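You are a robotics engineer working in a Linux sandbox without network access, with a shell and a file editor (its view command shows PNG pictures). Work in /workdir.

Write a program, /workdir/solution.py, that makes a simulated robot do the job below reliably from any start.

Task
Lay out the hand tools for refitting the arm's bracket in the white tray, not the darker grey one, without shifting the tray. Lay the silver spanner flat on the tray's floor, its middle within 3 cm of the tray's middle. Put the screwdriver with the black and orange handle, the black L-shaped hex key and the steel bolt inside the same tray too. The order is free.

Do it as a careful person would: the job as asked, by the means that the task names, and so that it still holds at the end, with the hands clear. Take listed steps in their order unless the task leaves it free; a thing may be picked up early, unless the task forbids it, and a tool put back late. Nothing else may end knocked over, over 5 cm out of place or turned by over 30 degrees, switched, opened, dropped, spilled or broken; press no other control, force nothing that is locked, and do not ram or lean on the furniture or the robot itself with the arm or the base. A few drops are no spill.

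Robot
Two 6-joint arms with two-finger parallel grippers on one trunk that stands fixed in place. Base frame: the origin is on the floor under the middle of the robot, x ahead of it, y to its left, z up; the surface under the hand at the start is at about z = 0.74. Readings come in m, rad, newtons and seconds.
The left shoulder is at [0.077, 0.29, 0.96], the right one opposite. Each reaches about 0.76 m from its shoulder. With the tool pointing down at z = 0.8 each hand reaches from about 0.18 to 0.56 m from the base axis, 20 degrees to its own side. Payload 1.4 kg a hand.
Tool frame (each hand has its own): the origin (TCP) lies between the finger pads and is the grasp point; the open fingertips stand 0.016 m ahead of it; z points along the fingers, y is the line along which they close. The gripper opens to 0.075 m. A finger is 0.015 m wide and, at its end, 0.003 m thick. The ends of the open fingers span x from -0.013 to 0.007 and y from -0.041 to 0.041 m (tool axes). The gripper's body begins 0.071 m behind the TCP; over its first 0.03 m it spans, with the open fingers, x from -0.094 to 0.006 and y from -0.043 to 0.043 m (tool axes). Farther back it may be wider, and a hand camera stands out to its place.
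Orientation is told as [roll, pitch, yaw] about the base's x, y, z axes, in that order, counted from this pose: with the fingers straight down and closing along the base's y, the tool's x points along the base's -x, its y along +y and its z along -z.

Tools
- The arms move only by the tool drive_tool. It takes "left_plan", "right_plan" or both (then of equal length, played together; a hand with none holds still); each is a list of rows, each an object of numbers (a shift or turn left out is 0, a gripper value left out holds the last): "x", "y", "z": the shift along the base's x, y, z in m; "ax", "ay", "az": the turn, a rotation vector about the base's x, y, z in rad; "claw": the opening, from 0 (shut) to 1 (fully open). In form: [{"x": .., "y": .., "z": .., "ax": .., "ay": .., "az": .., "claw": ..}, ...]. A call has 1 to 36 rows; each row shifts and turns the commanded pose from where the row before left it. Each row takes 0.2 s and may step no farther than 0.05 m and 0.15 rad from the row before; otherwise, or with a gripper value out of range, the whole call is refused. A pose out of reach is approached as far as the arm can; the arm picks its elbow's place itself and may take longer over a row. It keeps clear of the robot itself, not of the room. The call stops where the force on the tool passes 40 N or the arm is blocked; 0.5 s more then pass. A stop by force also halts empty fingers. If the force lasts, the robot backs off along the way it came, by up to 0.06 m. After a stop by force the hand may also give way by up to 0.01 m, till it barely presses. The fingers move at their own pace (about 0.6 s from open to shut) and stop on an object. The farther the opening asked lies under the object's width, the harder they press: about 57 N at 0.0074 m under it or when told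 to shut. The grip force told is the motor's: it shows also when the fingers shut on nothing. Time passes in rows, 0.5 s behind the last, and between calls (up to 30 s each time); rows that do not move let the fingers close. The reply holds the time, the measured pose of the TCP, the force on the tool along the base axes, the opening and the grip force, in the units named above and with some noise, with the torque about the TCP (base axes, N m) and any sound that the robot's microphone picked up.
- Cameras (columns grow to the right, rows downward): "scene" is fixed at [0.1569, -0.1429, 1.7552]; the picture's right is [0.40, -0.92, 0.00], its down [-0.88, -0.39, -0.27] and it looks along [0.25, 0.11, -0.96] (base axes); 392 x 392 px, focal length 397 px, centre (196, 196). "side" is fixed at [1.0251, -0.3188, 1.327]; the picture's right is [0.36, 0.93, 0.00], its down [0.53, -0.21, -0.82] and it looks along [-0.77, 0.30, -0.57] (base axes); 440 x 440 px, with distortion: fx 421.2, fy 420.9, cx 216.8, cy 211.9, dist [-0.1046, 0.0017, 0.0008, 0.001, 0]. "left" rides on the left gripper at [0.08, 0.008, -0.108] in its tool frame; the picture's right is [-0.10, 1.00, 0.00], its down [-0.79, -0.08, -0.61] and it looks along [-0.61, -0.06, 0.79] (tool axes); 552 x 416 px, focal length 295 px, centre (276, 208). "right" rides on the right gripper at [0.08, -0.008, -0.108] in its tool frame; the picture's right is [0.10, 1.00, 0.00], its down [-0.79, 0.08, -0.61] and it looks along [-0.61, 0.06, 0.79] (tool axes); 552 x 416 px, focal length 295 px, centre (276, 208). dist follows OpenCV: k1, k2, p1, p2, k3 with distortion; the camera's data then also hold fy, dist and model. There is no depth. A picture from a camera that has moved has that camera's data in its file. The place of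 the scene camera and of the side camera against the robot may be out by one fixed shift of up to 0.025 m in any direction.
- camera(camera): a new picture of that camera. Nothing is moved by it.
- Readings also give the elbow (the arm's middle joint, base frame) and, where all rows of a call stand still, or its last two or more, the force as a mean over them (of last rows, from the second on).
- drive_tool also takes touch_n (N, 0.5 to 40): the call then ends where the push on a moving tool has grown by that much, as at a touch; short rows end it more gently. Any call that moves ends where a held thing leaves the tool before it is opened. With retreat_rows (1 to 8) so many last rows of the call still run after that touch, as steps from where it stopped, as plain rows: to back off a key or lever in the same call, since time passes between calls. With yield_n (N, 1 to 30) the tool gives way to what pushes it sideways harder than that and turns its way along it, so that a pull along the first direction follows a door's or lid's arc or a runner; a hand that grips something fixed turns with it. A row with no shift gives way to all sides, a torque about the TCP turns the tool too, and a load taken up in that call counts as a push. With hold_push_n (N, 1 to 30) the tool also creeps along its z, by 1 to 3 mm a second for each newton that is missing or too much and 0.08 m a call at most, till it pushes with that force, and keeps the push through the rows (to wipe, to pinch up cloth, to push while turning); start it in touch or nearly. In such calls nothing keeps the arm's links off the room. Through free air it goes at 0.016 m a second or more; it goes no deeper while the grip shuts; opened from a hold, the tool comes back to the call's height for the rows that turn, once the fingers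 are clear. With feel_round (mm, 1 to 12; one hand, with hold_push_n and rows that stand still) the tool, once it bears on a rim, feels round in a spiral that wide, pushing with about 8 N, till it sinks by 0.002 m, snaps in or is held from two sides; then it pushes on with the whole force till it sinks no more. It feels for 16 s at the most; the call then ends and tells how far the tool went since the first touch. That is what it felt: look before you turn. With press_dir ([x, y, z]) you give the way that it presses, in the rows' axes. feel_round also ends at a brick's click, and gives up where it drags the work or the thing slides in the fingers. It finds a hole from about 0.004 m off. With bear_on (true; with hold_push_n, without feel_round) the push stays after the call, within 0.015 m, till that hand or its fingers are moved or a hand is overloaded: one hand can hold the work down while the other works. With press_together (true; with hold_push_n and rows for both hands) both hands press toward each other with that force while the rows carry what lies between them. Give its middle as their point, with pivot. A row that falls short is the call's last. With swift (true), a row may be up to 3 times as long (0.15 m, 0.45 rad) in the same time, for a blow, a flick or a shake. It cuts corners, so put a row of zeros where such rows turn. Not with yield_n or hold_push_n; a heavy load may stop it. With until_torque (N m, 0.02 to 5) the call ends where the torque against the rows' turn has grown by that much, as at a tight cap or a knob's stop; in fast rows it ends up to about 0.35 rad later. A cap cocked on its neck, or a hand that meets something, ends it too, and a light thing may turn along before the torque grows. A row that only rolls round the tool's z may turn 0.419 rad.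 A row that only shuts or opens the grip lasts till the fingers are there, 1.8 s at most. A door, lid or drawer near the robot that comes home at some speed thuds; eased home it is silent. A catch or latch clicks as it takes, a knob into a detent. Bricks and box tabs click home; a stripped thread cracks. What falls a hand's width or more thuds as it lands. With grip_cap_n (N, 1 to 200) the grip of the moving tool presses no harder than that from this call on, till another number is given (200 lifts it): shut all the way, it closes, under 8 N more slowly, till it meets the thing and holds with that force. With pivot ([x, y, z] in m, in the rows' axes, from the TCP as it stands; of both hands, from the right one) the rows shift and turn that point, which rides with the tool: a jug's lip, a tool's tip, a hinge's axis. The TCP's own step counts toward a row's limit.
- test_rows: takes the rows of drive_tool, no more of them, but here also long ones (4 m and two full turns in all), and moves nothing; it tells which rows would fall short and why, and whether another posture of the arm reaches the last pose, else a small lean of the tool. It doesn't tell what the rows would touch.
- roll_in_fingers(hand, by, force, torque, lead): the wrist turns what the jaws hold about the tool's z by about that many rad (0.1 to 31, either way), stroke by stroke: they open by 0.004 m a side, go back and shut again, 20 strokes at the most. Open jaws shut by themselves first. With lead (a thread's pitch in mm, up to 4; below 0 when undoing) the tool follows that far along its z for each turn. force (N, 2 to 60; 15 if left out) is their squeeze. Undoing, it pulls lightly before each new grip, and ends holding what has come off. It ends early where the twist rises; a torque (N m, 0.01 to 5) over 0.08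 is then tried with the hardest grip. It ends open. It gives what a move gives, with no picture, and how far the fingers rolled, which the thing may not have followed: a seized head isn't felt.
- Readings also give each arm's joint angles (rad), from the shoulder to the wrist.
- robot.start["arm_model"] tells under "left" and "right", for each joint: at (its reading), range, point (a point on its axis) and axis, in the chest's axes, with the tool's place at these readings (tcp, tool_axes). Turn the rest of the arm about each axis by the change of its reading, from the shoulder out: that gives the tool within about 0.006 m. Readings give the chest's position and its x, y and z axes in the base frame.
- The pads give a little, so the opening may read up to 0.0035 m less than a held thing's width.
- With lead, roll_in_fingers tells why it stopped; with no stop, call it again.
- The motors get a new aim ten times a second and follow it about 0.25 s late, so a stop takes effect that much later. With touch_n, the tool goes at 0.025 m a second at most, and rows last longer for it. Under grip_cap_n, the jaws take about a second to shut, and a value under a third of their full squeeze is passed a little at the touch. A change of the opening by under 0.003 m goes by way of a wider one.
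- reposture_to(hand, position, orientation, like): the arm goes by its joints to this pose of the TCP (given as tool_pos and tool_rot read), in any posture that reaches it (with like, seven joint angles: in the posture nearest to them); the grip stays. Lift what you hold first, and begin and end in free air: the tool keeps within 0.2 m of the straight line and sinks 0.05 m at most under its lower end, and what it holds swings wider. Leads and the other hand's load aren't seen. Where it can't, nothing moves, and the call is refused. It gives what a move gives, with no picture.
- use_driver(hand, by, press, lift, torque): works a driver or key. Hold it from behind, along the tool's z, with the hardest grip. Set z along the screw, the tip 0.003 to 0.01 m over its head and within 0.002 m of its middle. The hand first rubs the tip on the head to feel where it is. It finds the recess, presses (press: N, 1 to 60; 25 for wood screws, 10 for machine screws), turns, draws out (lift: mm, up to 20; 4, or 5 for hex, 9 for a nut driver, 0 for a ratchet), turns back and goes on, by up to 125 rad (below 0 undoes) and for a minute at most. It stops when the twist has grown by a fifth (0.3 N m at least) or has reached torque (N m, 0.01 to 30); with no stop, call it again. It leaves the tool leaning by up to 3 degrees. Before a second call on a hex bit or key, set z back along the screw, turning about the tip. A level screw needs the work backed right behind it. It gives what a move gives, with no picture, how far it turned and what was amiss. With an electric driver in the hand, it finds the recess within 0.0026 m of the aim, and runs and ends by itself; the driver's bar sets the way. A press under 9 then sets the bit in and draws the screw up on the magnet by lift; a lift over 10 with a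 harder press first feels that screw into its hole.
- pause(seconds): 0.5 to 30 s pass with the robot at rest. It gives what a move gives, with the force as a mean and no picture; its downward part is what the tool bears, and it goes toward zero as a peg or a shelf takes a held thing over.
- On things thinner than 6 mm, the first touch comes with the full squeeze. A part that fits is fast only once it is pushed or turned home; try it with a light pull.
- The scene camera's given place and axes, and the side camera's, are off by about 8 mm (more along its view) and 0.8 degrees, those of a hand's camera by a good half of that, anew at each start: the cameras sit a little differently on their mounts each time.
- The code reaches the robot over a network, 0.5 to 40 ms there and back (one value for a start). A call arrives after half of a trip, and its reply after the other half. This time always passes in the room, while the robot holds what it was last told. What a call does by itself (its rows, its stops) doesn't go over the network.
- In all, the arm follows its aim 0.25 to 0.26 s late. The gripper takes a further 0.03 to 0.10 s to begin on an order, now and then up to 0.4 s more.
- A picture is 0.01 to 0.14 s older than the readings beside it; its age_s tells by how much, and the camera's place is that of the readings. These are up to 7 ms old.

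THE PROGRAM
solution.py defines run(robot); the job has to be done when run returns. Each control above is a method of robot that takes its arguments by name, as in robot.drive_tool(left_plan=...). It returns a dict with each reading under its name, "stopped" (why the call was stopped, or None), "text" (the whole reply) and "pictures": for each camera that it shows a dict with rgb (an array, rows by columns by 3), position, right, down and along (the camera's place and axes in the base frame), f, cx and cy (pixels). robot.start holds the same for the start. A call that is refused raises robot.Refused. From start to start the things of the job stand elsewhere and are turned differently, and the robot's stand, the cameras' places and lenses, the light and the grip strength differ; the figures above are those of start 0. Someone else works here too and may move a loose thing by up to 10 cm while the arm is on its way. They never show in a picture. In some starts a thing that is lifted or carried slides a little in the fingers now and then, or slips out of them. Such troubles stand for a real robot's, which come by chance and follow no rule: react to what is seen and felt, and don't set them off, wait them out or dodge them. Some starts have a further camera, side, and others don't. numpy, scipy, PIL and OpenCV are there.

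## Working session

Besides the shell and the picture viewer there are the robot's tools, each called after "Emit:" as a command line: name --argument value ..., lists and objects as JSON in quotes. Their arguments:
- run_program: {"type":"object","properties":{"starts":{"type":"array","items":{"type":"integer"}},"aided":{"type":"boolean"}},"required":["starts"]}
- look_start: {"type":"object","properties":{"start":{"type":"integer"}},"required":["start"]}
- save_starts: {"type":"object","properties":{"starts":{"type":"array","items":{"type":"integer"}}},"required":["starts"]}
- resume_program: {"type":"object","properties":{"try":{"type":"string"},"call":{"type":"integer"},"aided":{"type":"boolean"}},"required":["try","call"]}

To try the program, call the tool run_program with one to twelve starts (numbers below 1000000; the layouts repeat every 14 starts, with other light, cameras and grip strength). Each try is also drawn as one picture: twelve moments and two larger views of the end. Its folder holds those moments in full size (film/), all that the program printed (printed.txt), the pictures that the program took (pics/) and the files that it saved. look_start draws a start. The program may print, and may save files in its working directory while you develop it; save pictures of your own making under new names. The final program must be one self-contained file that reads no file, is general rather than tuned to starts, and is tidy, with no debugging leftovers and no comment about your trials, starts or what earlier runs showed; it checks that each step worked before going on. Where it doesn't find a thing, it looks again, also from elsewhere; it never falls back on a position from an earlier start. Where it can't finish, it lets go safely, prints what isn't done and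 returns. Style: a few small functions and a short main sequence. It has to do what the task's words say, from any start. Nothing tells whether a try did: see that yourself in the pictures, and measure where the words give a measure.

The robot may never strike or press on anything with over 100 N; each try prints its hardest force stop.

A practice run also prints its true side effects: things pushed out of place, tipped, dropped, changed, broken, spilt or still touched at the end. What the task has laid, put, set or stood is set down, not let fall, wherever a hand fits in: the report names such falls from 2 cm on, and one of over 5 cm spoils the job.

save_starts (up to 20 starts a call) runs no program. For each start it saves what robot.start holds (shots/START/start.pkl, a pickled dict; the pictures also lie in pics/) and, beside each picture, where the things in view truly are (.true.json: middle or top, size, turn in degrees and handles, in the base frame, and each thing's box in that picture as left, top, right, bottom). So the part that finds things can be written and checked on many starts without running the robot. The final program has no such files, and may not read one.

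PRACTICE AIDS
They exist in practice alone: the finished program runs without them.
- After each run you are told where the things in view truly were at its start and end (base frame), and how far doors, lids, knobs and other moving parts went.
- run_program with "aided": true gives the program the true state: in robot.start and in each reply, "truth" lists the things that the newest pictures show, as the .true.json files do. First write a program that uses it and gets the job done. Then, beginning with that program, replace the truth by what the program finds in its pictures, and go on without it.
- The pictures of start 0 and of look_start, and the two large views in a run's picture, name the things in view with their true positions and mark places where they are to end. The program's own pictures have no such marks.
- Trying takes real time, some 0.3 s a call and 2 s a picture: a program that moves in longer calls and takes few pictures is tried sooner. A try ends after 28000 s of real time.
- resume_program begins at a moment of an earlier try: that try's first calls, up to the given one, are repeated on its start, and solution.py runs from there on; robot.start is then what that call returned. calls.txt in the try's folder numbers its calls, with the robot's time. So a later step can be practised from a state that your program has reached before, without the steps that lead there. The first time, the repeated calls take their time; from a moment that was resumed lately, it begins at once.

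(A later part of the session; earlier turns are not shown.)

Emit:
run_program --starts '[0]' --aided true

```text
start 0: the program ran to its end; ended at 66 s after 64 calls; force stops 0; side effects: none; picture: runs/002_start0/film.png
truly, at the start (base frame, m): spanner middle [0.459, -0.34, 0.744], turned 0.0 degrees; white tray top [0.495, 0.017, 0.743], turned 90.0 degrees; cross screwdriver middle [0.377, 0.291, 0.755], turned -22.0 degrees; white tray middle [0.495, 0.017, 0.757], turned 90.0 degrees; hex key middle [0.268, -0.066, 0.742], turned 162.0 degrees; bolt middle [0.303, 0.147, 0.749], turned 44.0 degrees; red wooden block middle [0.53, 0.27, 0.76], turned -110.0 degrees; yellow wooden block middle [0.63, 0.24, 0.76], turned -76.0 degrees; blue wooden block middle [0.58, 0.35, 0.76], turned -93.0 degrees; green wooden block middle [0.52, 0.45, 0.76], turned -59.0 degrees
truly, at the end (base frame, m): spanner middle [0.459, -0.34, 0.744], turned 0.0 degrees; white tray top [0.495, 0.017, 0.743], turned 90.0 degrees; cross screwdriver middle [0.377, 0.291, 0.755], turned -22.0 degrees; white tray middle [0.495, 0.017, 0.757], turned 90.0 degrees; hex key middle [0.268, -0.066, 0.742], turned 162.0 degrees; bolt middle [0.303, 0.147, 0.749], turned 44.0 degrees; small cup middle [0.539, -0.488, 0.78], turned -110.0 degrees; red wooden block middle [0.53, 0.27, 0.76], turned -110.0 degrees; foam windscreen middle [0.72, -0.167, 0.777], turned -26.0 degrees; yellow pole clamp middle [0.159, -0.55, 0.618], slid to -0.0 (shut -0.547, open 0.514); yellow wooden block middle [0.63, 0.24, 0.76], turned -76.0 degrees; blue wooden block middle [0.58, 0.35, 0.76], turned -93.0 degrees; microphone middle [0.774, -0.195, 0.768], turned -26.0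 degrees; green wooden block middle [0.52, 0.45, 0.76], turned -59.0 degrees
truly, parts that move: yellow pole clamp slides from -547 (shut) to 514 (open) mm: -0 at the start, -0 to -0 on the way, -0 at the end
one []
{'stopped': None, 'text': "right hand would fall short: row 1 (row 1: the arm can't take that pose from this posture; short by 0.106 m and 0.0 rad; no clear posture reaches the last pose from here)", 'right hand would fall short': "row 1 (row 1: the arm can't take that pose from this posture; short by 0.106 m and 0.0 rad; no clear posture reaches the last pose from here)", 'truth': [{'name': 'spanner', 'centre': [0.459, -0.34, 0.744], 'size': [0.174, 0.03, 0.009], 'yaw': 0.0, 'tilt': 1, 'foot_top_z': [0.738, 0.749], 'handles': [[0.46, -0.341, 0.744]]}, {'name': 'white tray', 'top': [0.495, 0.017, 0.743], 'size': [0.27, 0.21], 'yaw': 90.0}, {'name': 'cross screwdriver', 'centre': [0.377, 0.291, 0.755], 'size': [0.204, 0.034, 0.031], 'yaw': -22.0, 'tilt': 0, 'foot_top_z': [0.74, 0.771], 'handles': [[0.325, 0.312, 0.755]]}, {'name': 'white tray', 'centre': [0.495, 0.017, 0.757], 'size': [0.3, 0.24, 0.035], 'yaw': 90.0, 'tilt': 0, 'foot_top_z': [0.74, 0.775]}, {'name': 'hex key', 'centre': [0.268, -0.066, 0.742], 'size': [0.095, 0.036, 0.005], 'yaw': 162.0, 'tilt': 0, 'foot_top_z': [0.74, 0.745], 'handles': [[0.282, -0.055, 0.742]]}, {'name': 'bolt', 'centre': [0.303, 0.147, 0.749], 'size': [0.058, 0.02, 0.017], 'yaw': 44.0, 'tilt': 0, 'foot_top_z': [0.74, 0.757]}, {'name': 'small cup', 'centre': [0.539, -0.488, 0.78], 'size': [0.066, 0.066, 0.081], 'yaw': -110.0, 'tilt': 0, 'foot_top_z': [0.74, 0.821]}, {'name': 'red wooden block', 'centre': [0.53, 0.27, 0.76], 'size': [0.04, 0.04, 0.04], 'yaw': -110.0, 'tilt': 0, 'foot_top_z': [0.74, 0.78]}, {'name': 'foam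 windscreen', 'centre': [0.72, -0.167, 0.777], 'size': [0.071, 0.071, 0.094], 'yaw': -26.0, 'tilt': 82, 'foot_top_z': [0.735, 0.819]}, {'name': 'yellow pole clamp', 'centre': [0.159, -0.55, 0.618], 'handles': [[0.158, -0.547, 0.62]], 'moves': 'slides', 'axis': [0.0, 0.0, 1.0], 'now': -0.0, 'shut_open': [-0.547, 0.514]}, {'name': 'yellow wooden block', 'centre': [0.63, 0.24, 0.76], 'size': [0.04, 0.04, 0.04], 'yaw': -76.0, 'tilt': 0, 'foot_top_z': [0.74, 0.78]}, {'name': 'blue wooden block', 'centre': [0.58, 0.35, 0.76], 'size': [0.04, 0.04, 0.04], 'yaw': -93.0, 'tilt': 0, 'foot_top_z': [0.74, 0.78]}, {'name': 'microphone', 'centre': [0.774, -0.195, 0.768], 'size': [0.041, 0.041, 0.168], 'yaw': -26.0, 'tilt': 82, 'foot_top_z': [0.736, 0.801]}, {'name': 'green wooden block', 'centre': [0.52, 0.45, 0.76], 'size': [0.04, 0.04, 0.04], 'yaw': -59.0, 'tilt': 0, 'foot_top_z': [0.74, 0.78]}], 'pictures': {}}
```

```bash
cd /workdir; ls runs/002_start0 runs/002_start0/pics | head -40; cut -c1-260 runs/002_start0/printed.txt | head -150
```

```text
runs/002_start0:
calls.txt
film
film.png
log.pkl
pics
printed.txt
solution.py

runs/002_start0/pics:
000_left.json
000_left.png
000_right.json
000_right.png
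000_scene.json
000_scene.png
000_side.json
000_side.png
052_right.json
052_right.png
start 0.0 [0.3019, -0.1355, 0.9661] [-0.002, 0.014, 0.004] F [0.0, 0.7, -0.7] op 0.0749 None ['scene', 'right', 'left', 'side']
['stopped', 'text', 'time_s', 'left_tool_pos', 'left_tool_rot', 'left_ft_force', 'left_torque', 'left_opening', 'left_gripper_force', 'left_joint angles', 'left_elbow', 'right_tool_pos', 'right_tool_rot', 'right_ft_force', 'right_torque', 'right_opening', 'rig
still 1.1 [0.3019, -0.1355, 0.9661] [-0.002, 0.014, 0.004] F [0.3, 0.3, 0.1] op 0.0749 None []
time_s: 1.1
left_tool_pos: [0.3086, 0.1236, 0.9668]
left_tool_rot: [-0.008, 0.002, -0.005]
left_ft_force: [-0.2, -0.3, -1.1]
left_mean force: [-0.05, -0.04, -0.03]
left_torque: [0.0, 0.0, 0.01]
left_opening: 0.075
left_gripper_force: 0.1
left_joint angles: [0.539, 0.264, 0.0, 1.578, 1.297, 1.564, 0.534]
left_elbow: [0.1344, 0.256, 1.2146]
right_tool_pos: [0.3019, -0.1355, 0.9661]
right_tool_rot: [-0.002, 0.014, 0.004]
right_ft_force: [0.3, 0.3, 0.1]
right_mean force: [0.15, 0.23, 0.08]
right_torque: [-0.01, 0.01, 0.04]
right_opening: 0.0749
right_gripper_force: 0.0
right_joint angles: [0.52, 0.234, 0.0, 1.621, 1.3, 1.566, 0.517]
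right_elbow: [0.1317, -0.2596, 1.2188]
right joints allow a turn about the tool's z of: [1.571, -2.618]
chest position: [-0.0001, 0.0, 0.9601]
chest axes: [[1.0, 0.0, 0.0], [0.0, 1.0, 0.0], [0.0, 0.0, 1.0]]
still 2.3 [0.3019, -0.1355, 0.9661] [-0.002, 0.014, 0.004] F [0.1, -0.3, 0.0] op 0.0749 None []
y-0.1 3.6 [0.3024, -0.2351, 0.9668] [-0.004, 0.018, 0.0] F [5.1, 2.4, 1.1] op 0.0749 None []
still 4.8 [0.3024, -0.2352, 0.9667] [-0.005, 0.018, -0.002] F [3.7, 1.0, 0.9] op 0.0749 None []
x+.05 5.7 [0.3492, -0.2344, 0.9669] [-0.004, 0.01, 0.002] F [-6.4, -1.4, -1.9] op 0.0749 None []
z-.1 7.1 [0.3539, -0.2344, 0.8713] [-0.002, 0.001, 0.002] F [-1.2, -0.1, 2.8] op 0.0749 None []
still 8.2 [0.3538, -0.2344, 0.8713] [-0.002, 0.001, 0.002] F [0.9, 0.6, 1.4] op 0.0749 None []
x+2mm 8.9 [0.3532, -0.2345, 0.8691] [-0.003, 0.011, 0.002] F [-4.8, -0.5, 0.5] op 0.0749 None []
x+2mm 9.7 [0.3531, -0.2353, 0.8673] [-0.003, 0.016, 0.002] F [-3.0, -0.1, -0.7] op 0.0749 None []
x+2mm 10.4 [0.355, -0.2351, 0.8673] [-0.003, 0.014, 0.002] F [-4.1, -0.4, -0.5] op 0.0749 None []
x+2mm 11.2 [0.3589, -0.2346, 0.8681] [-0.004, 0.011, 0.002] F [-2.3, -0.6, -0.3] op 0.0749 None []
x-2mm 11.9 [0.3588, -0.2344, 0.8681] [-0.004, 0.011, 0.004] F [-1.2, 0.0, -0.3] op 0.0749 None []
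x-2mm 12.7 [0.3579, -0.2345, 0.8672] [-0.004, 0.011, 0.004] F [1.7, 0.0, 0.3] op 0.0749 None []
x-2mm 13.4 [0.3544, -0.2352, 0.8653] [-0.005, 0.021, 0.004] F [3.3, 1.4, 0.6] op 0.0749 None []
x-2mm 14.1 [0.3518, -0.2354, 0.8639] [-0.005, 0.024, 0.003] F [4.3, 1.0, -0.3] op 0.0749 None []
x-2mm 14.9 [0.3489, -0.2359, 0.864] [-0.005, 0.024, 0.003] F [1.3, 0.2, -0.5] op 0.0749 None []
x-2mm 15.6 [0.3473, -0.2362, 0.8643] [-0.005, 0.023, 0.003] F [5.2, 1.3, -0.6] op 0.0749 None []
y+2mm 16.4 [0.3473, -0.2356, 0.8644] [-0.005, 0.023, 0.005] F [1.9, -0.2, -1.0] op 0.0749 None []
y+2mm 17.1 [0.3469, -0.2337, 0.8642] [-0.005, 0.023, 0.005] F [1.6, 0.1, -0.6] op 0.0749 None []
y+2mm 17.9 [0.3466, -0.2317, 0.8645] [-0.005, 0.023, 0.005] F [-0.1, -1.2, -1.3] op 0.0749 None []
y+2mm 18.6 [0.3461, -0.2297, 0.8645] [-0.005, 0.023, 0.005] F [-0.9, -0.1, -0.7] op 0.0749 None []
y-2mm 19.3 [0.3463, -0.2302, 0.8644] [-0.005, 0.023, 0.003] F [-0.5, 0.7, -1.1] op 0.0749 None []
y-2mm 20.1 [0.3466, -0.2312, 0.8642] [-0.005, 0.023, 0.002] F [2.1, 1.0, 0.0] op 0.0749 None []
y-2mm 20.8 [0.3467, -0.2324, 0.8643] [-0.005, 0.023, 0.002] F [0.9, 1.8, -0.6] op 0.0749 None []
y-2mm 21.6 [0.3471, -0.2347, 0.8645] [-0.005, 0.023, 0.0] F [3.0, 1.7, -1.3] op 0.0749 None []
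y-2mm 22.3 [0.3475, -0.2365, 0.8645] [-0.005, 0.023, 0.002] F [2.4, 1.4, -0.4] op 0.0749 None []
y-2mm 23.1 [0.3473, -0.2382, 0.8645] [-0.005, 0.023, 0.002] F [1.8, 2.2, -0.6] op 0.0749 None []
z-.08 24.4 [0.3504, -0.2379, 0.7905] [-0.002, 0.005, 0.002] F [0.0, 0.6, 1.6] op 0.0301 None []
z-3mm 25.6 [0.3505, -0.2384, 0.787] [-0.002, 0.005, 0.0] F [0.0, 1.0, 1.3] op 0.0301 None []
z-3mm 26.7 [0.3503, -0.2386, 0.7836] [-0.002, 0.005, 0.002] F [-0.9, 0.5, 0.7] op 0.0301 None []
z-3mm 27.8 [0.3503, -0.2387, 0.7806] [-0.002, 0.007, 0.002] F [-0.1, 0.5, 1.9] op 0.0301 None []
z-3mm 29.0 [0.3505, -0.2388, 0.7777] [-0.002, 0.007, 0.0] F [0.1, 0.2, 1.0] op 0.0301 None []
z-3mm 30.1 [0.3507, -0.238, 0.7746] [-0.002, 0.005, 0.002] F [1.1, 0.3, 1.3] op 0.0301 None []
z-3mm 31.3 [0.3503, -0.2383, 0.7711] [-0.004, 0.007, 0.002] F [0.4, 0.7, 1.2] op 0.0301 None []
z-3mm 32.4 [0.351, -0.2385, 0.7684] [-0.002, 0.005, 0.002] F [0.4, -0.4, 1.3] op 0.0301 None []
z-3mm 33.5 [0.3512, -0.2383, 0.7654] [-0.002, 0.005, 0.002] F [0.4, 0.7, 2.1] op 0.0301 None []
z-3mm 34.7 [0.3513, -0.2381, 0.7633] [-0.002, 0.005, 0.002] F [0.3, -1.2, 2.9] op 0.0301 None []
z-3mm 35.8 [0.35, -0.2381, 0.7591] [-0.002, 0.007, 0.002] F [-0.4, -1.1, 1.0] op 0.0301 None []
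z-3mm 37.0 [0.3501, -0.2384, 0.7564] [-0.004, 0.007, 0.002] F [0.1, 0.6, 0.7] op 0.0301 None []
z-3mm 38.1 [0.3504, -0.2385, 0.7558] [-0.002, 0.007, 0.002] F [-0.3, 0.6, 3.9] op 0.0301 None []
z-3mm 39.3 [0.3504, -0.2383, 0.7558] [-0.002, 0.007, 0.002] F [-1.5, -0.9, 6.6] op 0.0301 None []
z-3mm 40.4 [0.3504, -0.2383, 0.7558] [-0.004, 0.007, 0.002] F [-3.1, -0.6, 9.2] op 0.0301 None []
z-3mm 41.5 [0.3504, -0.2385, 0.7557] [-0.004, 0.007, 0.002] F [-2.9, -1.1, 10.3] op 0.0301 None []
z-3mm 42.7 [0.3505, -0.2386, 0.7557] [-0.004, 0.007, 0.002] F [-4.2, -0.5, 11.7] op 0.0301 None []
taken
z+3mm 43.9 [0.3505, -0.2386, 0.7557] [-0.004, 0.007, 0.002] F [-3.3, 0.7, 10.7] op 0.0301 None []
z+3mm 45.0 [0.3505, -0.2388, 0.7557] [-0.004, 0.007, 0.0] F [-0.8, 0.6, 8.7] op 0.0299 None []
z+3mm 46.2 [0.3505, -0.2387, 0.7558] [-0.004, 0.007, 0.0] F [-1.1, 0.6, 6.6] op 0.0299 None []
z+3mm 47.3 [0.3504, -0.2385, 0.7558] [-0.004, 0.007, 0.002] F [1.4, 1.0, 4.5] op 0.0302 None []
z+3mm 48.5 [0.3504, -0.2387, 0.7559] [-0.004, 0.007, 0.002] F [1.5, 1.2, 2.4] op 0.0299 None []
z+3mm 49.6 [0.3504, -0.2386, 0.756] [-0.002, 0.009, 0.002] F [0.6, 0.0, 0.1] op 0.0301 None []
z+3mm 50.7 [0.3479, -0.2391, 0.7564] [-0.004, 0.017, 0.001] F [1.1, 0.7, -1.9] op 0.0301 None []
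z+3mm 51.9 [0.3464, -0.2394, 0.7586] [-0.005, 0.023, 0.002] F [1.5, 0.8, -2.8] op 0.0301 None []
z+.03 52.8 [0.3438, -0.24, 0.7878] [-0.005, 0.028, 0.002] F [-0.9, -0.2, -2.6] op 0.0301 None []
touch2 53.9 [0.347, -0.2394, 0.7868] [-0.003, 0.014, 0.002] F [0.9, 0.9, -0.5] op 0.0301 stopped in row 3 (right hand): the force on the tool changed by as much as was asked; the commanded pose now lies on the row's line, as far along as the tool got []
time_s: 53.9
left_tool_pos: [0.3086, 0.1235, 0.9668]
left_tool_rot: [-0.008, 0.002, -0.005]
left_ft_force: [-0.2, 0.6, -1.1]
left_torque: [0.01, -0.01, -0.04]
left_opening: 0.075
left_gripper_force: 0.1
left_joint angles: [0.539, 0.264, 0.0, 1.578, 1.297, 1.564, 0.534]
left_elbow: [0.1344, 0.256, 1.
still 55.1 [0.3469, -0.2393, 0.7868] [-0.003, 0.014, 0.002] F [0.0, -0.7, -0.2] op 0.0301 None []
z+.03 56.0 [0.3435, -0.2403, 0.814] [-0.005, 0.028, 0.0] F [1.0, 0.5, -3.3] op 0.0301 None []
touch4 58.9 [0.3496, -0.2386, 0.7618] [-0.001, 0.005, 0.002] F [0.1, 0.8, 1.8] op 0.0301 None []
time_s: 58.9
left_tool_pos: [0.3086, 0.1235, 0.9668]
left_tool_rot: [-0.008, 0.002, -0.005]
left_ft_force: [-0.3, 0.2, -0.4]
left_torque: [0.01, -0.01, -0.01]
left_opening: 0.075
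left_gripper_force: 0.1
left_joint angles: [0.539, 0.264, 0.0, 1.578, 1.297, 1.564, 0.534]
left_elbow: [0.1344, 0.256, 1.
still 60.1 [0.3495, -0.2386, 0.7618] [-0.001, 0.005, 0.002] F [0.1, -0.2, 0.9] op 0.0301 None []
z+.03 61.0 [0.3438, -0.2393, 0.7841] [-0.006, 0.026, 0.002] F [0.9, -0.2, -3.0] op 0.0301 None []
touch8 63.5 [0.3484, -0.2386, 0.7559] [-0.004, 0.011, 0.004] F [-3.0, -0.5, 1.3] op 0.0301 stopped in row 10 (right hand): the force on the tool changed by as much as was asked; the commanded pose now lies on the row's line, as far along as the tool got []
time_s: 63.5
left_tool_pos: [0.3086, 0.1235, 0.9668]
left_tool_rot: [-0.008, 0.002, -0.005]
left_ft_force: [0.7, -0.7, -0.7]
left_torque: [0.02, -0.03, 0.0]
left_opening: 0.075
left_gripper_force: 0.0
left_joint angles: [0.539, 0.264, 0.0, 1.578, 1.297, 1.564, 0.534]
left_elbow: [0.1344, 0.256, 1.21
still 64.6 [0.3487, -0.2391, 0.756] [-0.004, 0.009, 0.002] F [2.1, -0.4, -0.4] op 0.0301 None []
z+.03 65.6 [0.3444, -0.2397, 0.7811] [-0.005, 0.024, 0.001] F [0.9, 0.3, -2.4] op 0.0301 None []
{'stopped': None, 'text': "right hand would fall short: row 1 (row 1: the arm can't take that pose from this posture; short by 0.106 m and 0.0 rad; no clear posture reaches the last pose from here)", 'right hand would fall short': "row 1 (row 1: the arm can't 
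```

```bash
cd /workdir; cat > dev/util.py <<'E'
import pickle, numpy as np, cv2, json, glob
def load(s): return pickle.load(open(f'/workdir/shots/{s}/start.pkl','rb'))
def truth(s):
    th={}
    for f in glob.glob(f'/workdir/shots/{s}/pics/*.true.json'):
        for t in json.load(open(f))['things']:
            if 'centre' in t and 'size' in t: th[t['name']]=t
    return th
def project(p,P):
    d=np.asarray(P,float)-p['position']
    z=d@p['along']; x=d@p['right']/z; y=d@p['down']/z
    if 'dist' in p:
        k1,k2,p1,p2,k3=p['dist']; r2=x*x+y*y; k=1+k1*r2+k2*r2**2+k3*r2**3
        x,y=x*k+2*p1*x*y+p2*(r2+2*x*x), y*k+p1*(r2+2*y*y)+2*p2*x*y
    u=p['cx']+p['f']*x; v=p['cy']+p.get('fy',p['f'])*y
    return np.stack([np.where(z>0,u,-1),np.where(z>0,v,-1)],-1)
def ortho(p,x0=0.1,x1=0.8,y0=-0.6,y1=0.55,res=0.0015,z=0.74):
    X,Y=np.meshgrid(np.arange(x0,x1,res),np.arange(y0,y1,res),indexing='ij')
    uv=project(p,np.stack([X,Y,np.full_like(X,z)],-1)).astype(np.float32)-0.5
    return cv2.remap(p['rgb'],uv[...,0],uv[...,1],cv2.INTER_LINEAR)
def rect(t):
    a=np.radians(t['yaw']); u=np.array([np.cos(a),np.sin(a)]); v=np.array([-u[1],u[0]]); c=np.array(t['centre'][:2]); L,W=t['size'][0]/2,t['size'][1]/2
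    return np.array([c+u*L+v*W,c+u*L-v*W,c-u*L-v*W,c-u*L+v*W])
def tile(ims,ncol):
    H=max(i.shape[0] for i in ims);W=max(i.shape[1] for i in ims)
    nr=(len(ims)+ncol-1)//ncol
    M=np.zeros((nr*H,ncol*W,3),np.uint8)
    for k,i in enumerate(ims):
        if i.ndim==2: i=np.dstack([i]*3)
        M[k//ncol*H:k//ncol*H+i.shape[0],k%ncol*W:k%ncol*W+i.shape[1]]=i
    return M
E
cat > dev/o1.py <<'E'
import sys; sys.path.insert(0,'/workdir/dev')
from util import *
ims=[]
for s in (1,3,4):
    d=load(s); th=truth(s)
    for c in ('scene','left','right'):
        o=ortho(d['pictures'][c],res=0.002)[:,:,::-1].copy()
        for t in th.values():
            r=rect(t); pts=np.stack([(r[:,1]+0.6)/0.002,(r[:,0]-0.1)/0.002],1)
            cv2.polylines(o,[np.round(pts).astype(np.int32)],True,(255,0,255),1)
        ims.append(o)
cv2.imwrite('/workdir/dev/m1.png',tile(ims,3))
E
python3 dev/o1.py
```

```text
(no output)
```

View /workdir/dev/m1.png

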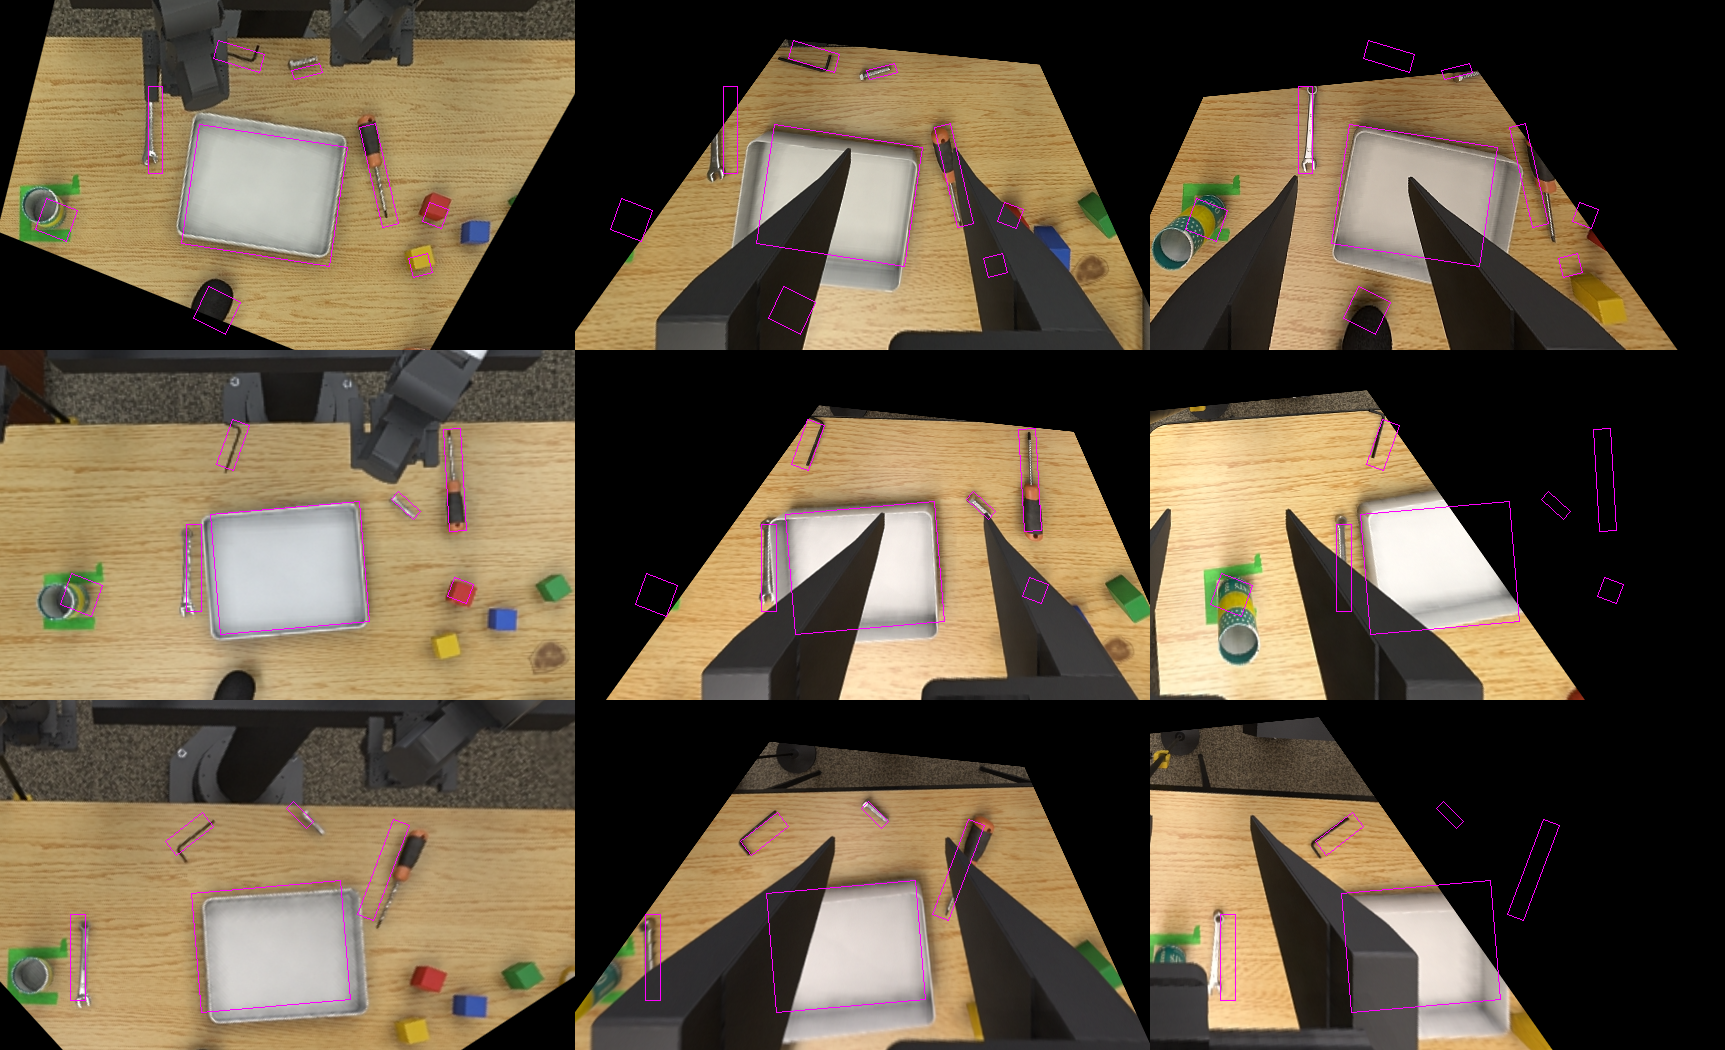

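```bash
cd /workdir; cat > solution.py <<'E'
import numpy as np, pickle, time
from scipy.spatial.transform import Rotation as R
D=np.diag([-1.,1,-1])
def run(robot):
    log=[]
    st={h:[np.array(robot.start[h+'_tool_pos']),R.from_euler('xyz',robot.start[h+'_tool_rot'])] for h in('left','right')}
    def go(h,p,rpy,claw=None,**k):
        p=np.array(p,float); Q=R.from_euler('xyz',rpy)
        dp=p-st[h][0]; dr=(Q*st[h][1].inv()).as_rotvec()
        n=int(max(np.linalg.norm(dp)/0.04,np.linalg.norm(dr)/0.14))+1
        row=dict(zip(['x','y','z','ax','ay','az'],map(float,np.r_[dp,dr]/n)))
        if claw is not None: row['claw']=claw
        r=robot.drive_tool(**{h+'_plan':[row]*n+[{}]*2},**k); st[h]=[p,Q]
        print(h,p,rpy,'->',r[h+'_tool_pos'],r[h+'_tool_rot'],r[h+'_ft_force'],r[h+'_joint angles'],r['stopped'])
        return r
    def cam(c,tag):
        r=robot.camera(camera=c); log.append((tag,c,r)); return r
    # left looks at right's gripper
    go('right',[0.42,-0.12,0.90],[0,0,0])
    go('left',[0.42,0.10,0.93],[0,0,0])
    go('left',[0.42,0.10,0.93],[0,-0.75,-1.57])
    cam('left','sideview')
    go('right',[0.42,-0.12,0.90],[0,0,1.57],1.0)
    cam('left','backview')
    go('right',[0.42,-0.12,0.90],[0,0,1.57],0.3)
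    cam('left','backview.3'); cam('right','op.3')
    go('right',[0.42,-0.12,0.90],[0,0,1.57],0.0)
    cam('left','backview0'); cam('right','op0')
    go('left',[0.30,0.30,0.97],[0,0,0])
    go('right',[0.459,-0.34,0.90],[0,0,0],1.0)
    for z in (0.90,0.85,0.81,0.785):
        go('right',[0.459,-0.34,z],[0,0,0]); cam('right','spanner%.3f'%z)
    go('right',[0.459,-0.34,0.85],[0,0,0])
    go('right',[0.275,-0.06,0.85],[0,0,-0.3])
    for z in (0.85,0.81,0.785):
        go('right',[0.275,-0.06,z],[0,0,-0.3]); cam('right','key%.3f'%z)
    go('right',[0.275,-0.06,0.9],[0,0,-0.3])
    go('right',[0.3,-0.3,0.95],[0,0,0])
    go('left',[0.303,0.147,0.85],[0,0,0.77])
    for z in (0.85,0.81,0.785):
        go('left',[0.303,0.147,z],[0,0,0.77]); cam('left','bolt%.3f'%z)
    go('left',[0.303,0.147,0.85],[0,0,0.77])
    go('left',[0.335,0.308,0.85],[0,0,-0.38])
    for z in (0.85,0.81):
        go('left',[0.335,0.308,z],[0,0,-0.38]); cam('left','sd%.3f'%z)
    pickle.dump(log,open('log.pkl','wb'))
E
cat > dev/showlog.py <<'E'
import sys; sys.path.insert(0,'/workdir/dev')
from util import *
log=pickle.load(open(sys.argv[1],'rb')); idx=[int(a) for a in sys.argv[3:]] or range(len(log))
ims=[]
for i in idx:
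    tag,c,r=log[i]; im=r['pictures'][c]['rgb'][:,:,::-1].copy(); cv2.putText(im,f'{i} {tag}',(5,20),0,0.6,(0,255,255),2); ims.append(im)
cv2.imwrite('/workdir/dev/m1.png',tile(ims,int(sys.argv[2])))
E
```

```text
(no output)
```

Emit:
run_program --starts '[0]'

```text
start 0: the program ran to its end; ended at 49 s after 45 calls; force stops 0; side effects: none; picture: runs/003_start0/film.png
truly, at the start (base frame, m): spanner middle [0.459, -0.34, 0.744], turned 0.0 degrees; white tray top [0.495, 0.017, 0.743], turned 90.0 degrees; cross screwdriver middle [0.377, 0.291, 0.755], turned -22.0 degrees; white tray middle [0.495, 0.017, 0.757], turned 90.0 degrees; hex key middle [0.268, -0.066, 0.742], turned 162.0 degrees; bolt middle [0.303, 0.147, 0.749], turned 44.0 degrees; red wooden block middle [0.53, 0.27, 0.76], turned -110.0 degrees; yellow wooden block middle [0.63, 0.24, 0.76], turned -76.0 degrees; blue wooden block middle [0.58, 0.35, 0.76], turned -93.0 degrees; green wooden block middle [0.52, 0.45, 0.76], turned -59.0 degrees
truly, at the end (base frame, m): spanner middle [0.459, -0.34, 0.744], turned 0.0 degrees; white tray top [0.495, 0.017, 0.743], turned 90.0 degrees; cross screwdriver middle [0.377, 0.291, 0.755], turned -22.0 degrees; white tray middle [0.495, 0.017, 0.757], turned 90.0 degrees; hex key middle [0.268, -0.066, 0.742], turned 162.0 degrees; bolt middle [0.303, 0.147, 0.749], turned 44.0 degrees; red wooden block middle [0.53, 0.27, 0.76], turned -110.0 degrees; green wooden block middle [0.52, 0.45, 0.76], turned -59.0 degrees; blue wooden block middle [0.58, 0.35, 0.76], turned -93.0 degrees; yellow wooden block middle [0.63, 0.24, 0.76], turned -76.0 degrees; yellow corn tub middle [0.53, 0.57, 0.768], turned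 -60.0 degrees; small cup middle [0.539, -0.488, 0.78], turned -110.0 degrees
truly, parts that move: microphone mute button slides from 0 (shut) to 2 (open) mm: -0 at the start, -0 to -0 on the way, -0 at the end; yellow pole clamp slides from -547 (shut) to 514 (open) mm: -0 at the start, -0 to -0 on the way, -0 at the end
7923] [-0.001, -0.009, 0.003] [0.3, -0.4, 0.5] [-0.087, 0.84, 0.0, 1.396, 0.899, 1.571, -0.091] None
right [ 0.459 -0.34   0.85 ] [0, 0, 0] -> [0.4578, -0.3393, 0.8438] [0.0, 0.014, 0.0] [-0.3, -0.3, -1.7] [-0.089, 0.768, 0.0, 1.311, 1.077, 1.571, -0.089] None
right [ 0.275 -0.06   0.85 ] [0, 0, -0.3] -> [0.2752, -0.0585, 0.8486] [0.0, 0.005, -0.294] [-1.2, -1.7, -1.3] [0.724, 0.391, 0.0, 1.895, 0.859, 1.566, 1.018] None
right [ 0.275 -0.06   0.85 ] [0, 0, -0.3] -> [0.2753, -0.0584, 0.8486] [0.0, 0.005, -0.294] [-1.8, -1.8, -1.9] [0.724, 0.391, 0.0, 1.895, 0.859, 1.566, 1.018] None
right [ 0.275 -0.06   0.81 ] [0, 0, -0.3] -> [0.2765, -0.0574, 0.8147] [0.012, -0.002, -0.296] [-0.9, -1.0, 1.9] [0.724, 0.452, 0.0, 1.96, 0.719, 1.566, 1.021] None
right [ 0.275 -0.06   0.785] [0, 0, -0.3] -> [0.2759, -0.0582, 0.7895] [0.009, 0.0, -0.299] [-0.1, 0.8, 2.0] [0.724, 0.51, 0.0, 1.991, 0.634, 1.566, 1.023] None
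right [ 0.275 -0.06   0.9  ] [0, 0, -0.3] -> [0.2748, -0.0611, 0.8968] [-0.009, 0.01, -0.298] [-0.6, -0.8, -1.4] [0.719, 0.325, 0.0, 1.784, 1.047, 1.566, 1.018] None
right [ 0.3  -0.3   0.95] [0, 0, 0] -> [0.2999, -0.302, 0.9475] [-0.004, 0.01, -0.003] [-0.8, 1.7, -2.2] [-0.005, 0.063, 0.0, 1.892, 1.197, 1.574, -0.002] None
left [0.303 0.147 0.85 ] [0, 0, 0.77] -> [0.3042, 0.1462, 0.8539] [-0.009, 0.0, 0.77] [-0.6, 1.0, 1.4] [0.419, 0.229, 0.0, 2.091, 0.815, 1.567, 1.187] None
left [0.303 0.147 0.85 ] [0, 0, 0.77] -> [0.3041, 0.1462, 0.8539] [-0.009, 0.0, 0.77] [-0.7, 1.6, 0.8] [0.419, 0.229, 0.0, 2.091, 0.815, 1.567, 1.187] None
left [0.303 0.147 0.81 ] [0, 0, 0.77] -> [0.3039, 0.1444, 0.814] [-0.009, 0.0, 0.768] [0.4, 0.8, 1.7] [0.424, 0.319, 0.0, 2.161, 0.654, 1.567, 1.192] None
left [0.303 0.147 0.785] [0, 0, 0.77] -> [0.3042, 0.1448, 0.7891] [-0.007, 0.002, 0.77] [1.6, -0.6, 0.9] [0.422, 0.387, 0.0, 2.19, 0.559, 1.567, 1.192] None
left [0.303 0.147 0.85 ] [0, 0, 0.77] -> [0.3004, 0.1468, 0.848] [0.009, 0.007, 0.77] [0.0, 0.3, -1.6] [0.421, 0.243, 0.0, 2.101, 0.808, 1.567, 1.19] None
left [0.335 0.308 0.85 ] [0, 0, -0.38] -> [0.3328, 0.3079, 0.8497] [0.002, 0.0, -0.375] [-4.0, -0.3, 1.0] [0.026, 0.284, 0.0, 2.039, 0.82, 1.573, -0.349] None
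left [0.335 0.308 0.85 ] [0, 0, -0.38] -> [0.3329, 0.3079, 0.8497] [0.002, 0.0, -0.375] [-3.5, -0.4, 0.5] [0.026, 0.284, 0.0, 2.039, 0.819, 1.573, -0.349] None
left [0.335 0.308 0.81 ] [0, 0, -0.38] -> [0.336, 0.3085, 0.8141] [0.005, -0.009, -0.375] [0.5, -1.1, 1.3] [0.024, 0.361, 0.0, 2.098, 0.674, 1.573, -0.349] None
```

```bash
cd /workdir; python3 dev/showlog.py runs/003_start0/log.pkl 3 0 1 2 3 4 5; cp dev/m1.png dev/m2.png; python3 dev/showlog.py runs/003_start0/log.pkl 3 6 7 8 9 10 12 13 15 17; head -8 runs/003_start0/printed.txt
```

```text
right [ 0.42 -0.12  0.9 ] [0, 0, 0] -> [0.4163, -0.1217, 0.9022] [0.0, 0.007, -0.002] [-9.1, -3.4, -0.8] [0.417, 0.691, 0.0, 1.204, 1.251, 1.567, 0.419] None
left [0.42 0.1  0.93] [0, 0, 0] -> [0.4184, 0.0995, 0.9326] [-0.005, -0.009, 0.0] [-4.6, 1.8, -1.6] [0.463, 0.726, 0.0, 1.021, 1.384, 1.569, 0.463] None
left [0.42 0.1  0.93] [0, -0.75, -1.57] -> [0.4192, 0.0995, 0.9291] [0.003, -0.745, -1.571] [-2.0, 0.3, -0.1] [0.323, 0.353, 0.0, 1.681, 0.82, 0.873, -1.141] None
right [ 0.42 -0.12  0.9 ] [0, 0, 1.57] -> [0.4195, -0.1208, 0.8949] [0.014, 0.009, 1.567] [4.8, 2.6, 0.3] [0.555, 0.642, 0.0, 1.314, 1.203, 1.571, -1.012] None
right [ 0.42 -0.12  0.9 ] [0, 0, 1.57] -> [0.4191, -0.121, 0.8951] [0.01, 0.007, 1.566] [4.2, 2.8, 0.2] [0.555, 0.635, 0.0, 1.325, 1.194, 1.571, -1.011] None
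right [ 0.42 -0.12  0.9 ] [0, 0, 1.57] -> [0.419, -0.121, 0.8954] [0.012, 0.007, 1.566] [0.4, -0.3, -0.3] [0.555, 0.635, 0.0, 1.325, 1.196, 1.571, -1.011] None
left [0.3  0.3  0.97] [0, 0, 0] -> [0.2998, 0.2989, 0.967] [-0.007, 0.003, -0.011] [-2.0, -0.7, -1.7] [0.002, 0.049, 0.0, 1.827, 1.271, 1.564, -0.009] None
right [ 0.459 -0.34   0.9  ] [0, 0, 0] -> [0.4592, -0.3404, 0.903] [-0.002, -0.005, 0.004] [-5.5, 0.6, -1.9] [-0.091, 0.71, 0.0, 1.166, 1.26, 1.573, -0.094] None
```

View /workdir/dev/m2.png

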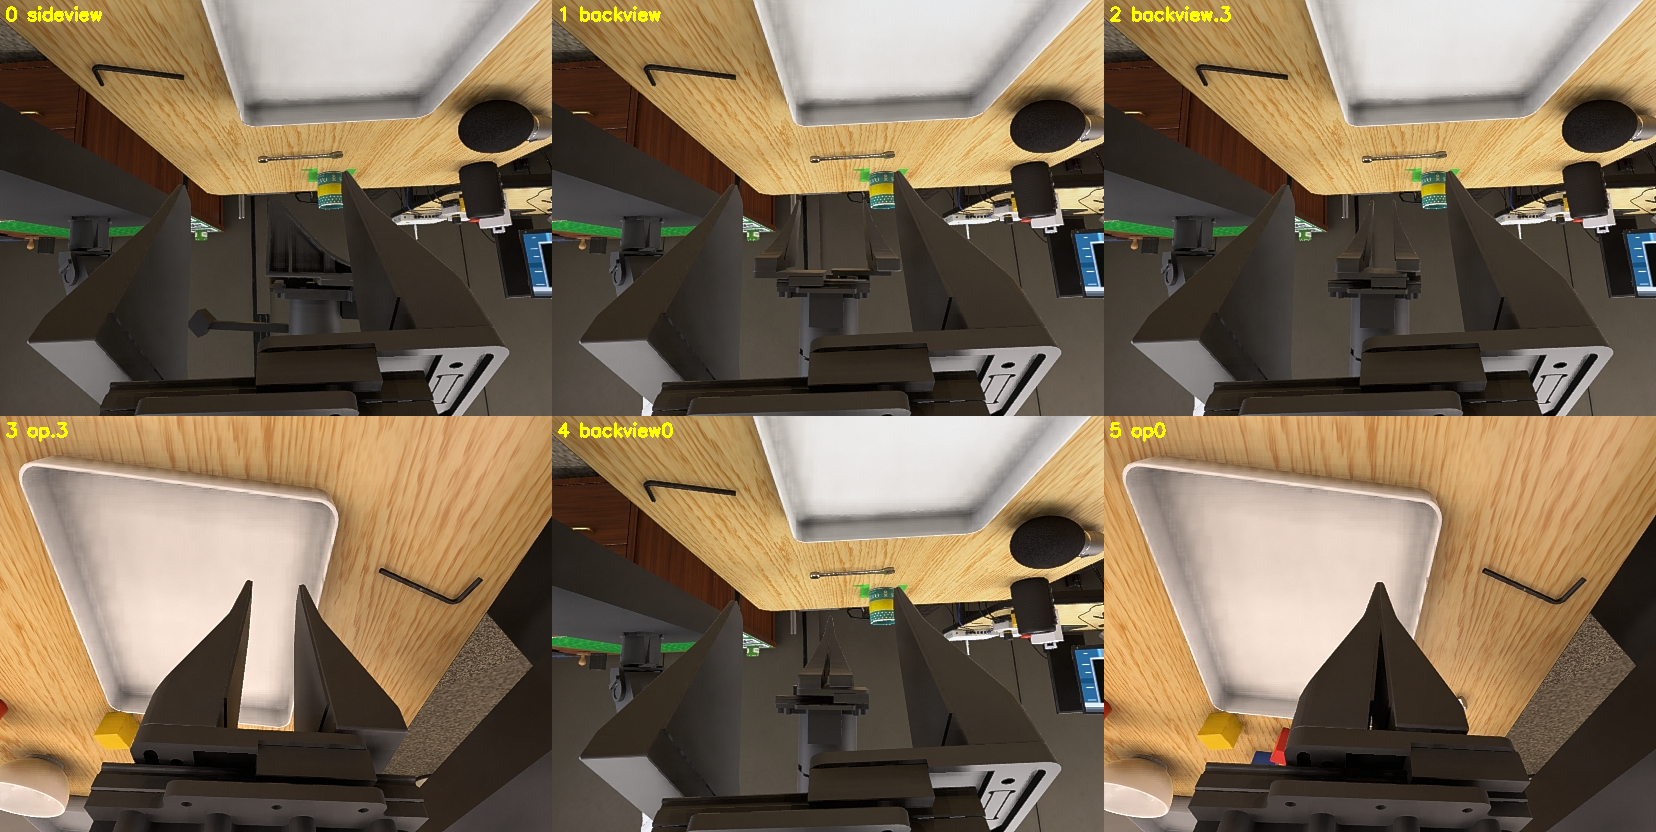

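View /workdir/dev/m1.png

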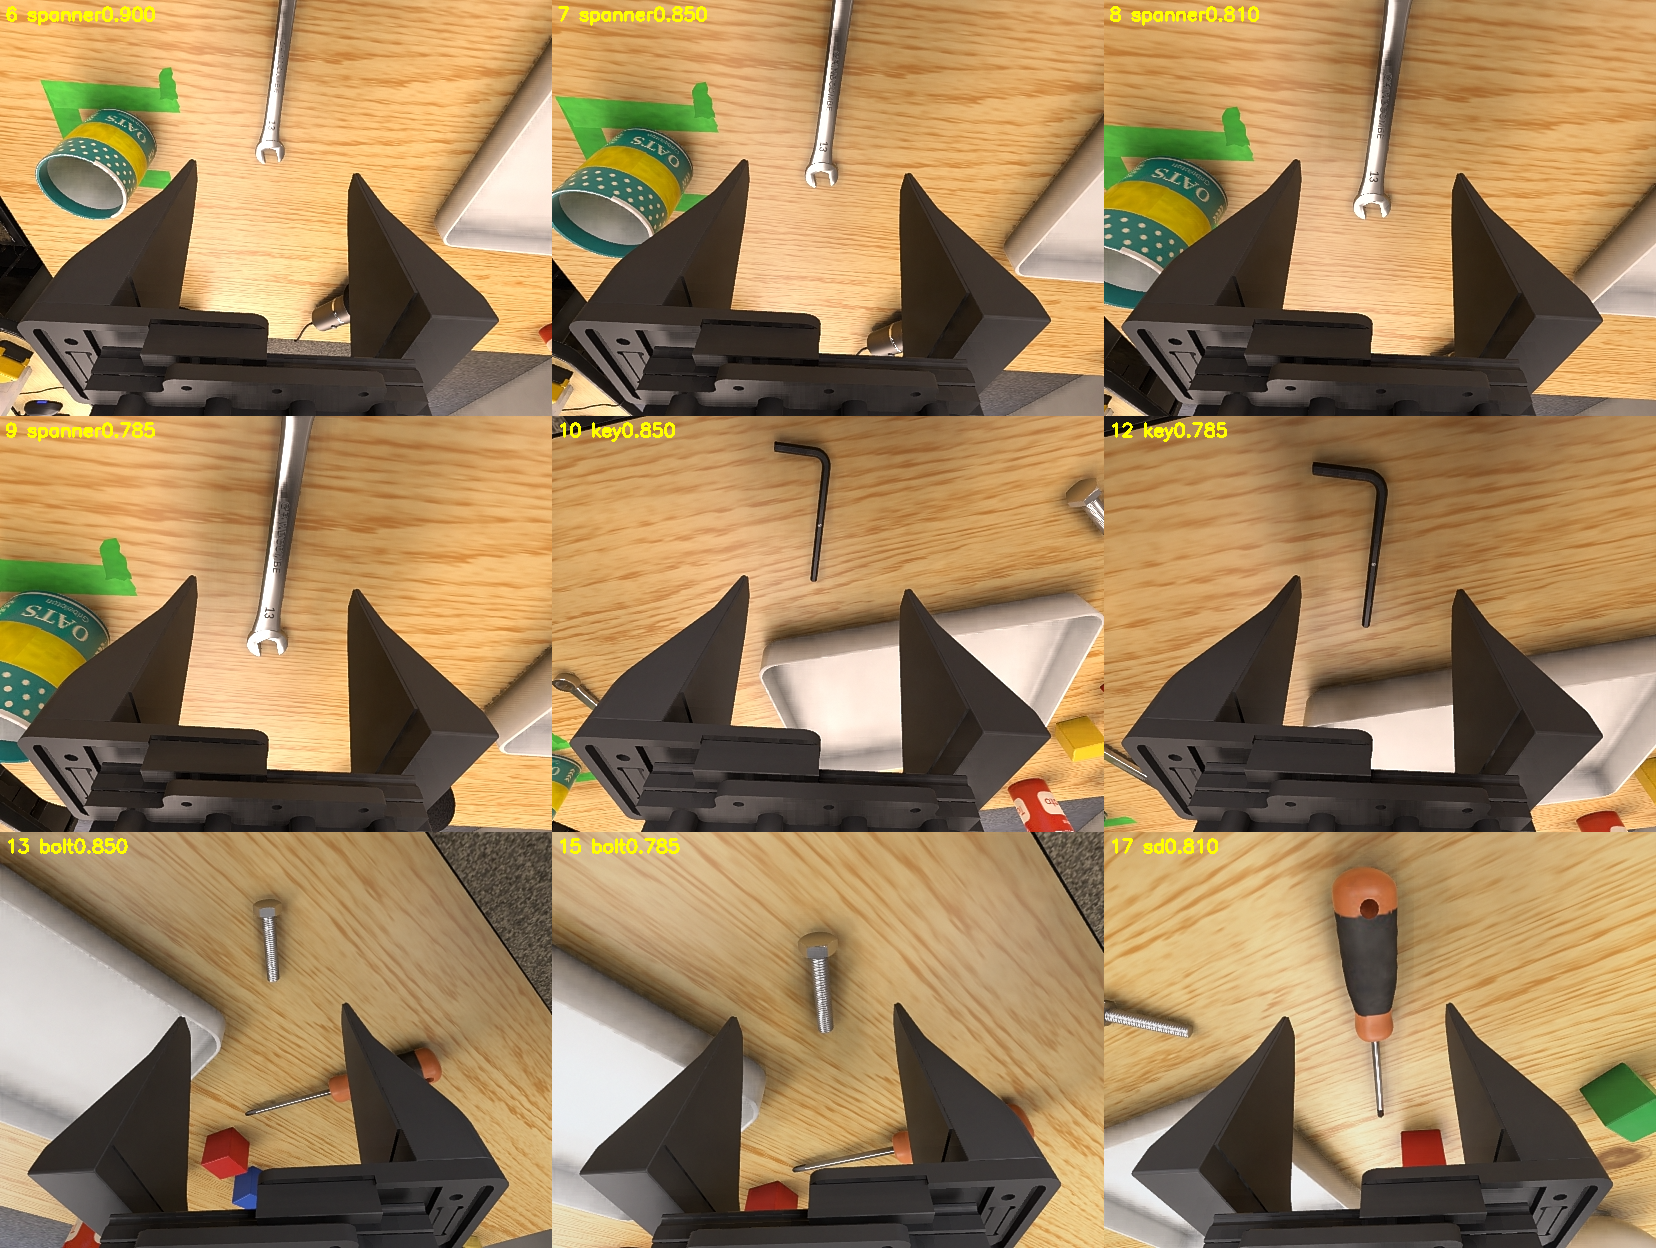

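```bash
cd /workdir
cat > solution.py <<'E'
import numpy as np, pickle, time
from scipy.spatial.transform import Rotation as R
D=np.diag([-1.,1,-1])
def run(robot):
    log=[]
    st={h:[np.array(robot.start[h+'_tool_pos']),R.from_euler('xyz',robot.start[h+'_tool_rot'])] for h in('left','right')}
    def go(h,p,rpy,claw=None,**k):
        p=np.array(p,float); Q=R.from_euler('xyz',rpy)
        dp=p-st[h][0]; dr=(Q*st[h][1].inv()).as_rotvec()
        n=int(max(np.linalg.norm(dp)/0.04,np.linalg.norm(dr)/0.14))+1
        row=dict(zip(['x','y','z','ax','ay','az'],map(float,np.r_[dp,dr]/n)))
        if claw is not None: row['claw']=claw
        r=robot.drive_tool(**{h+'_plan':[row]*n+[{}]*2},**k); st[h]=[p,Q]
        if r['stopped']: print(h,p,rpy,r['stopped'])
        return r
    def cam(c,tag):
        r=robot.camera(camera=c); log.append((tag,c,r)); return r
    go('left',[0.25,0.33,0.98],[0,0,0]); go('right',[0.27,-0.33,0.98],[0,0,0])
    cam('scene','park')
    for h,s in(('right',-1),('left',1)):
        for p,rpy in [([0.30,0.25,0.98],[0,0,0]),([0.30,0.25,0.88],[0,0,0]),([0.35,0.25,0.84],[0,0,0]),([0.35,0.25,0.86],[0,0,1.0]),([0.35,0.25,0.86],[0,0,-1.2]),
                      ([0.42,0.30,0.95],[0,0,0]),([0.45,0.30,0.86],[0,0,0]),([0.52,0.28,0.88],[0,-0.4,0]),([0.60,0.28,0.88],[0,-0.5,0]),
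                      ([0.52,0.03,0.90],[0,-0.4,-0.5]),([0.42,0.05,0.95],[0,0,-0.5]),([0.33,0.05,0.95],[0,0,0]),([0.33,0.05,0.85],[0,0,0]),([0.33,0.0,0.85],[0,0,-1.5]),([0.25,0.33,0.98],[0,0,0])]:
            go(h,[p[0],s*p[1],p[2]],[0,rpy[1],s*rpy[2]]); cam(h,str((p,rpy)))
    pickle.dump(log,open('log.pkl','wb'))
E
```

```text
(no output)
```

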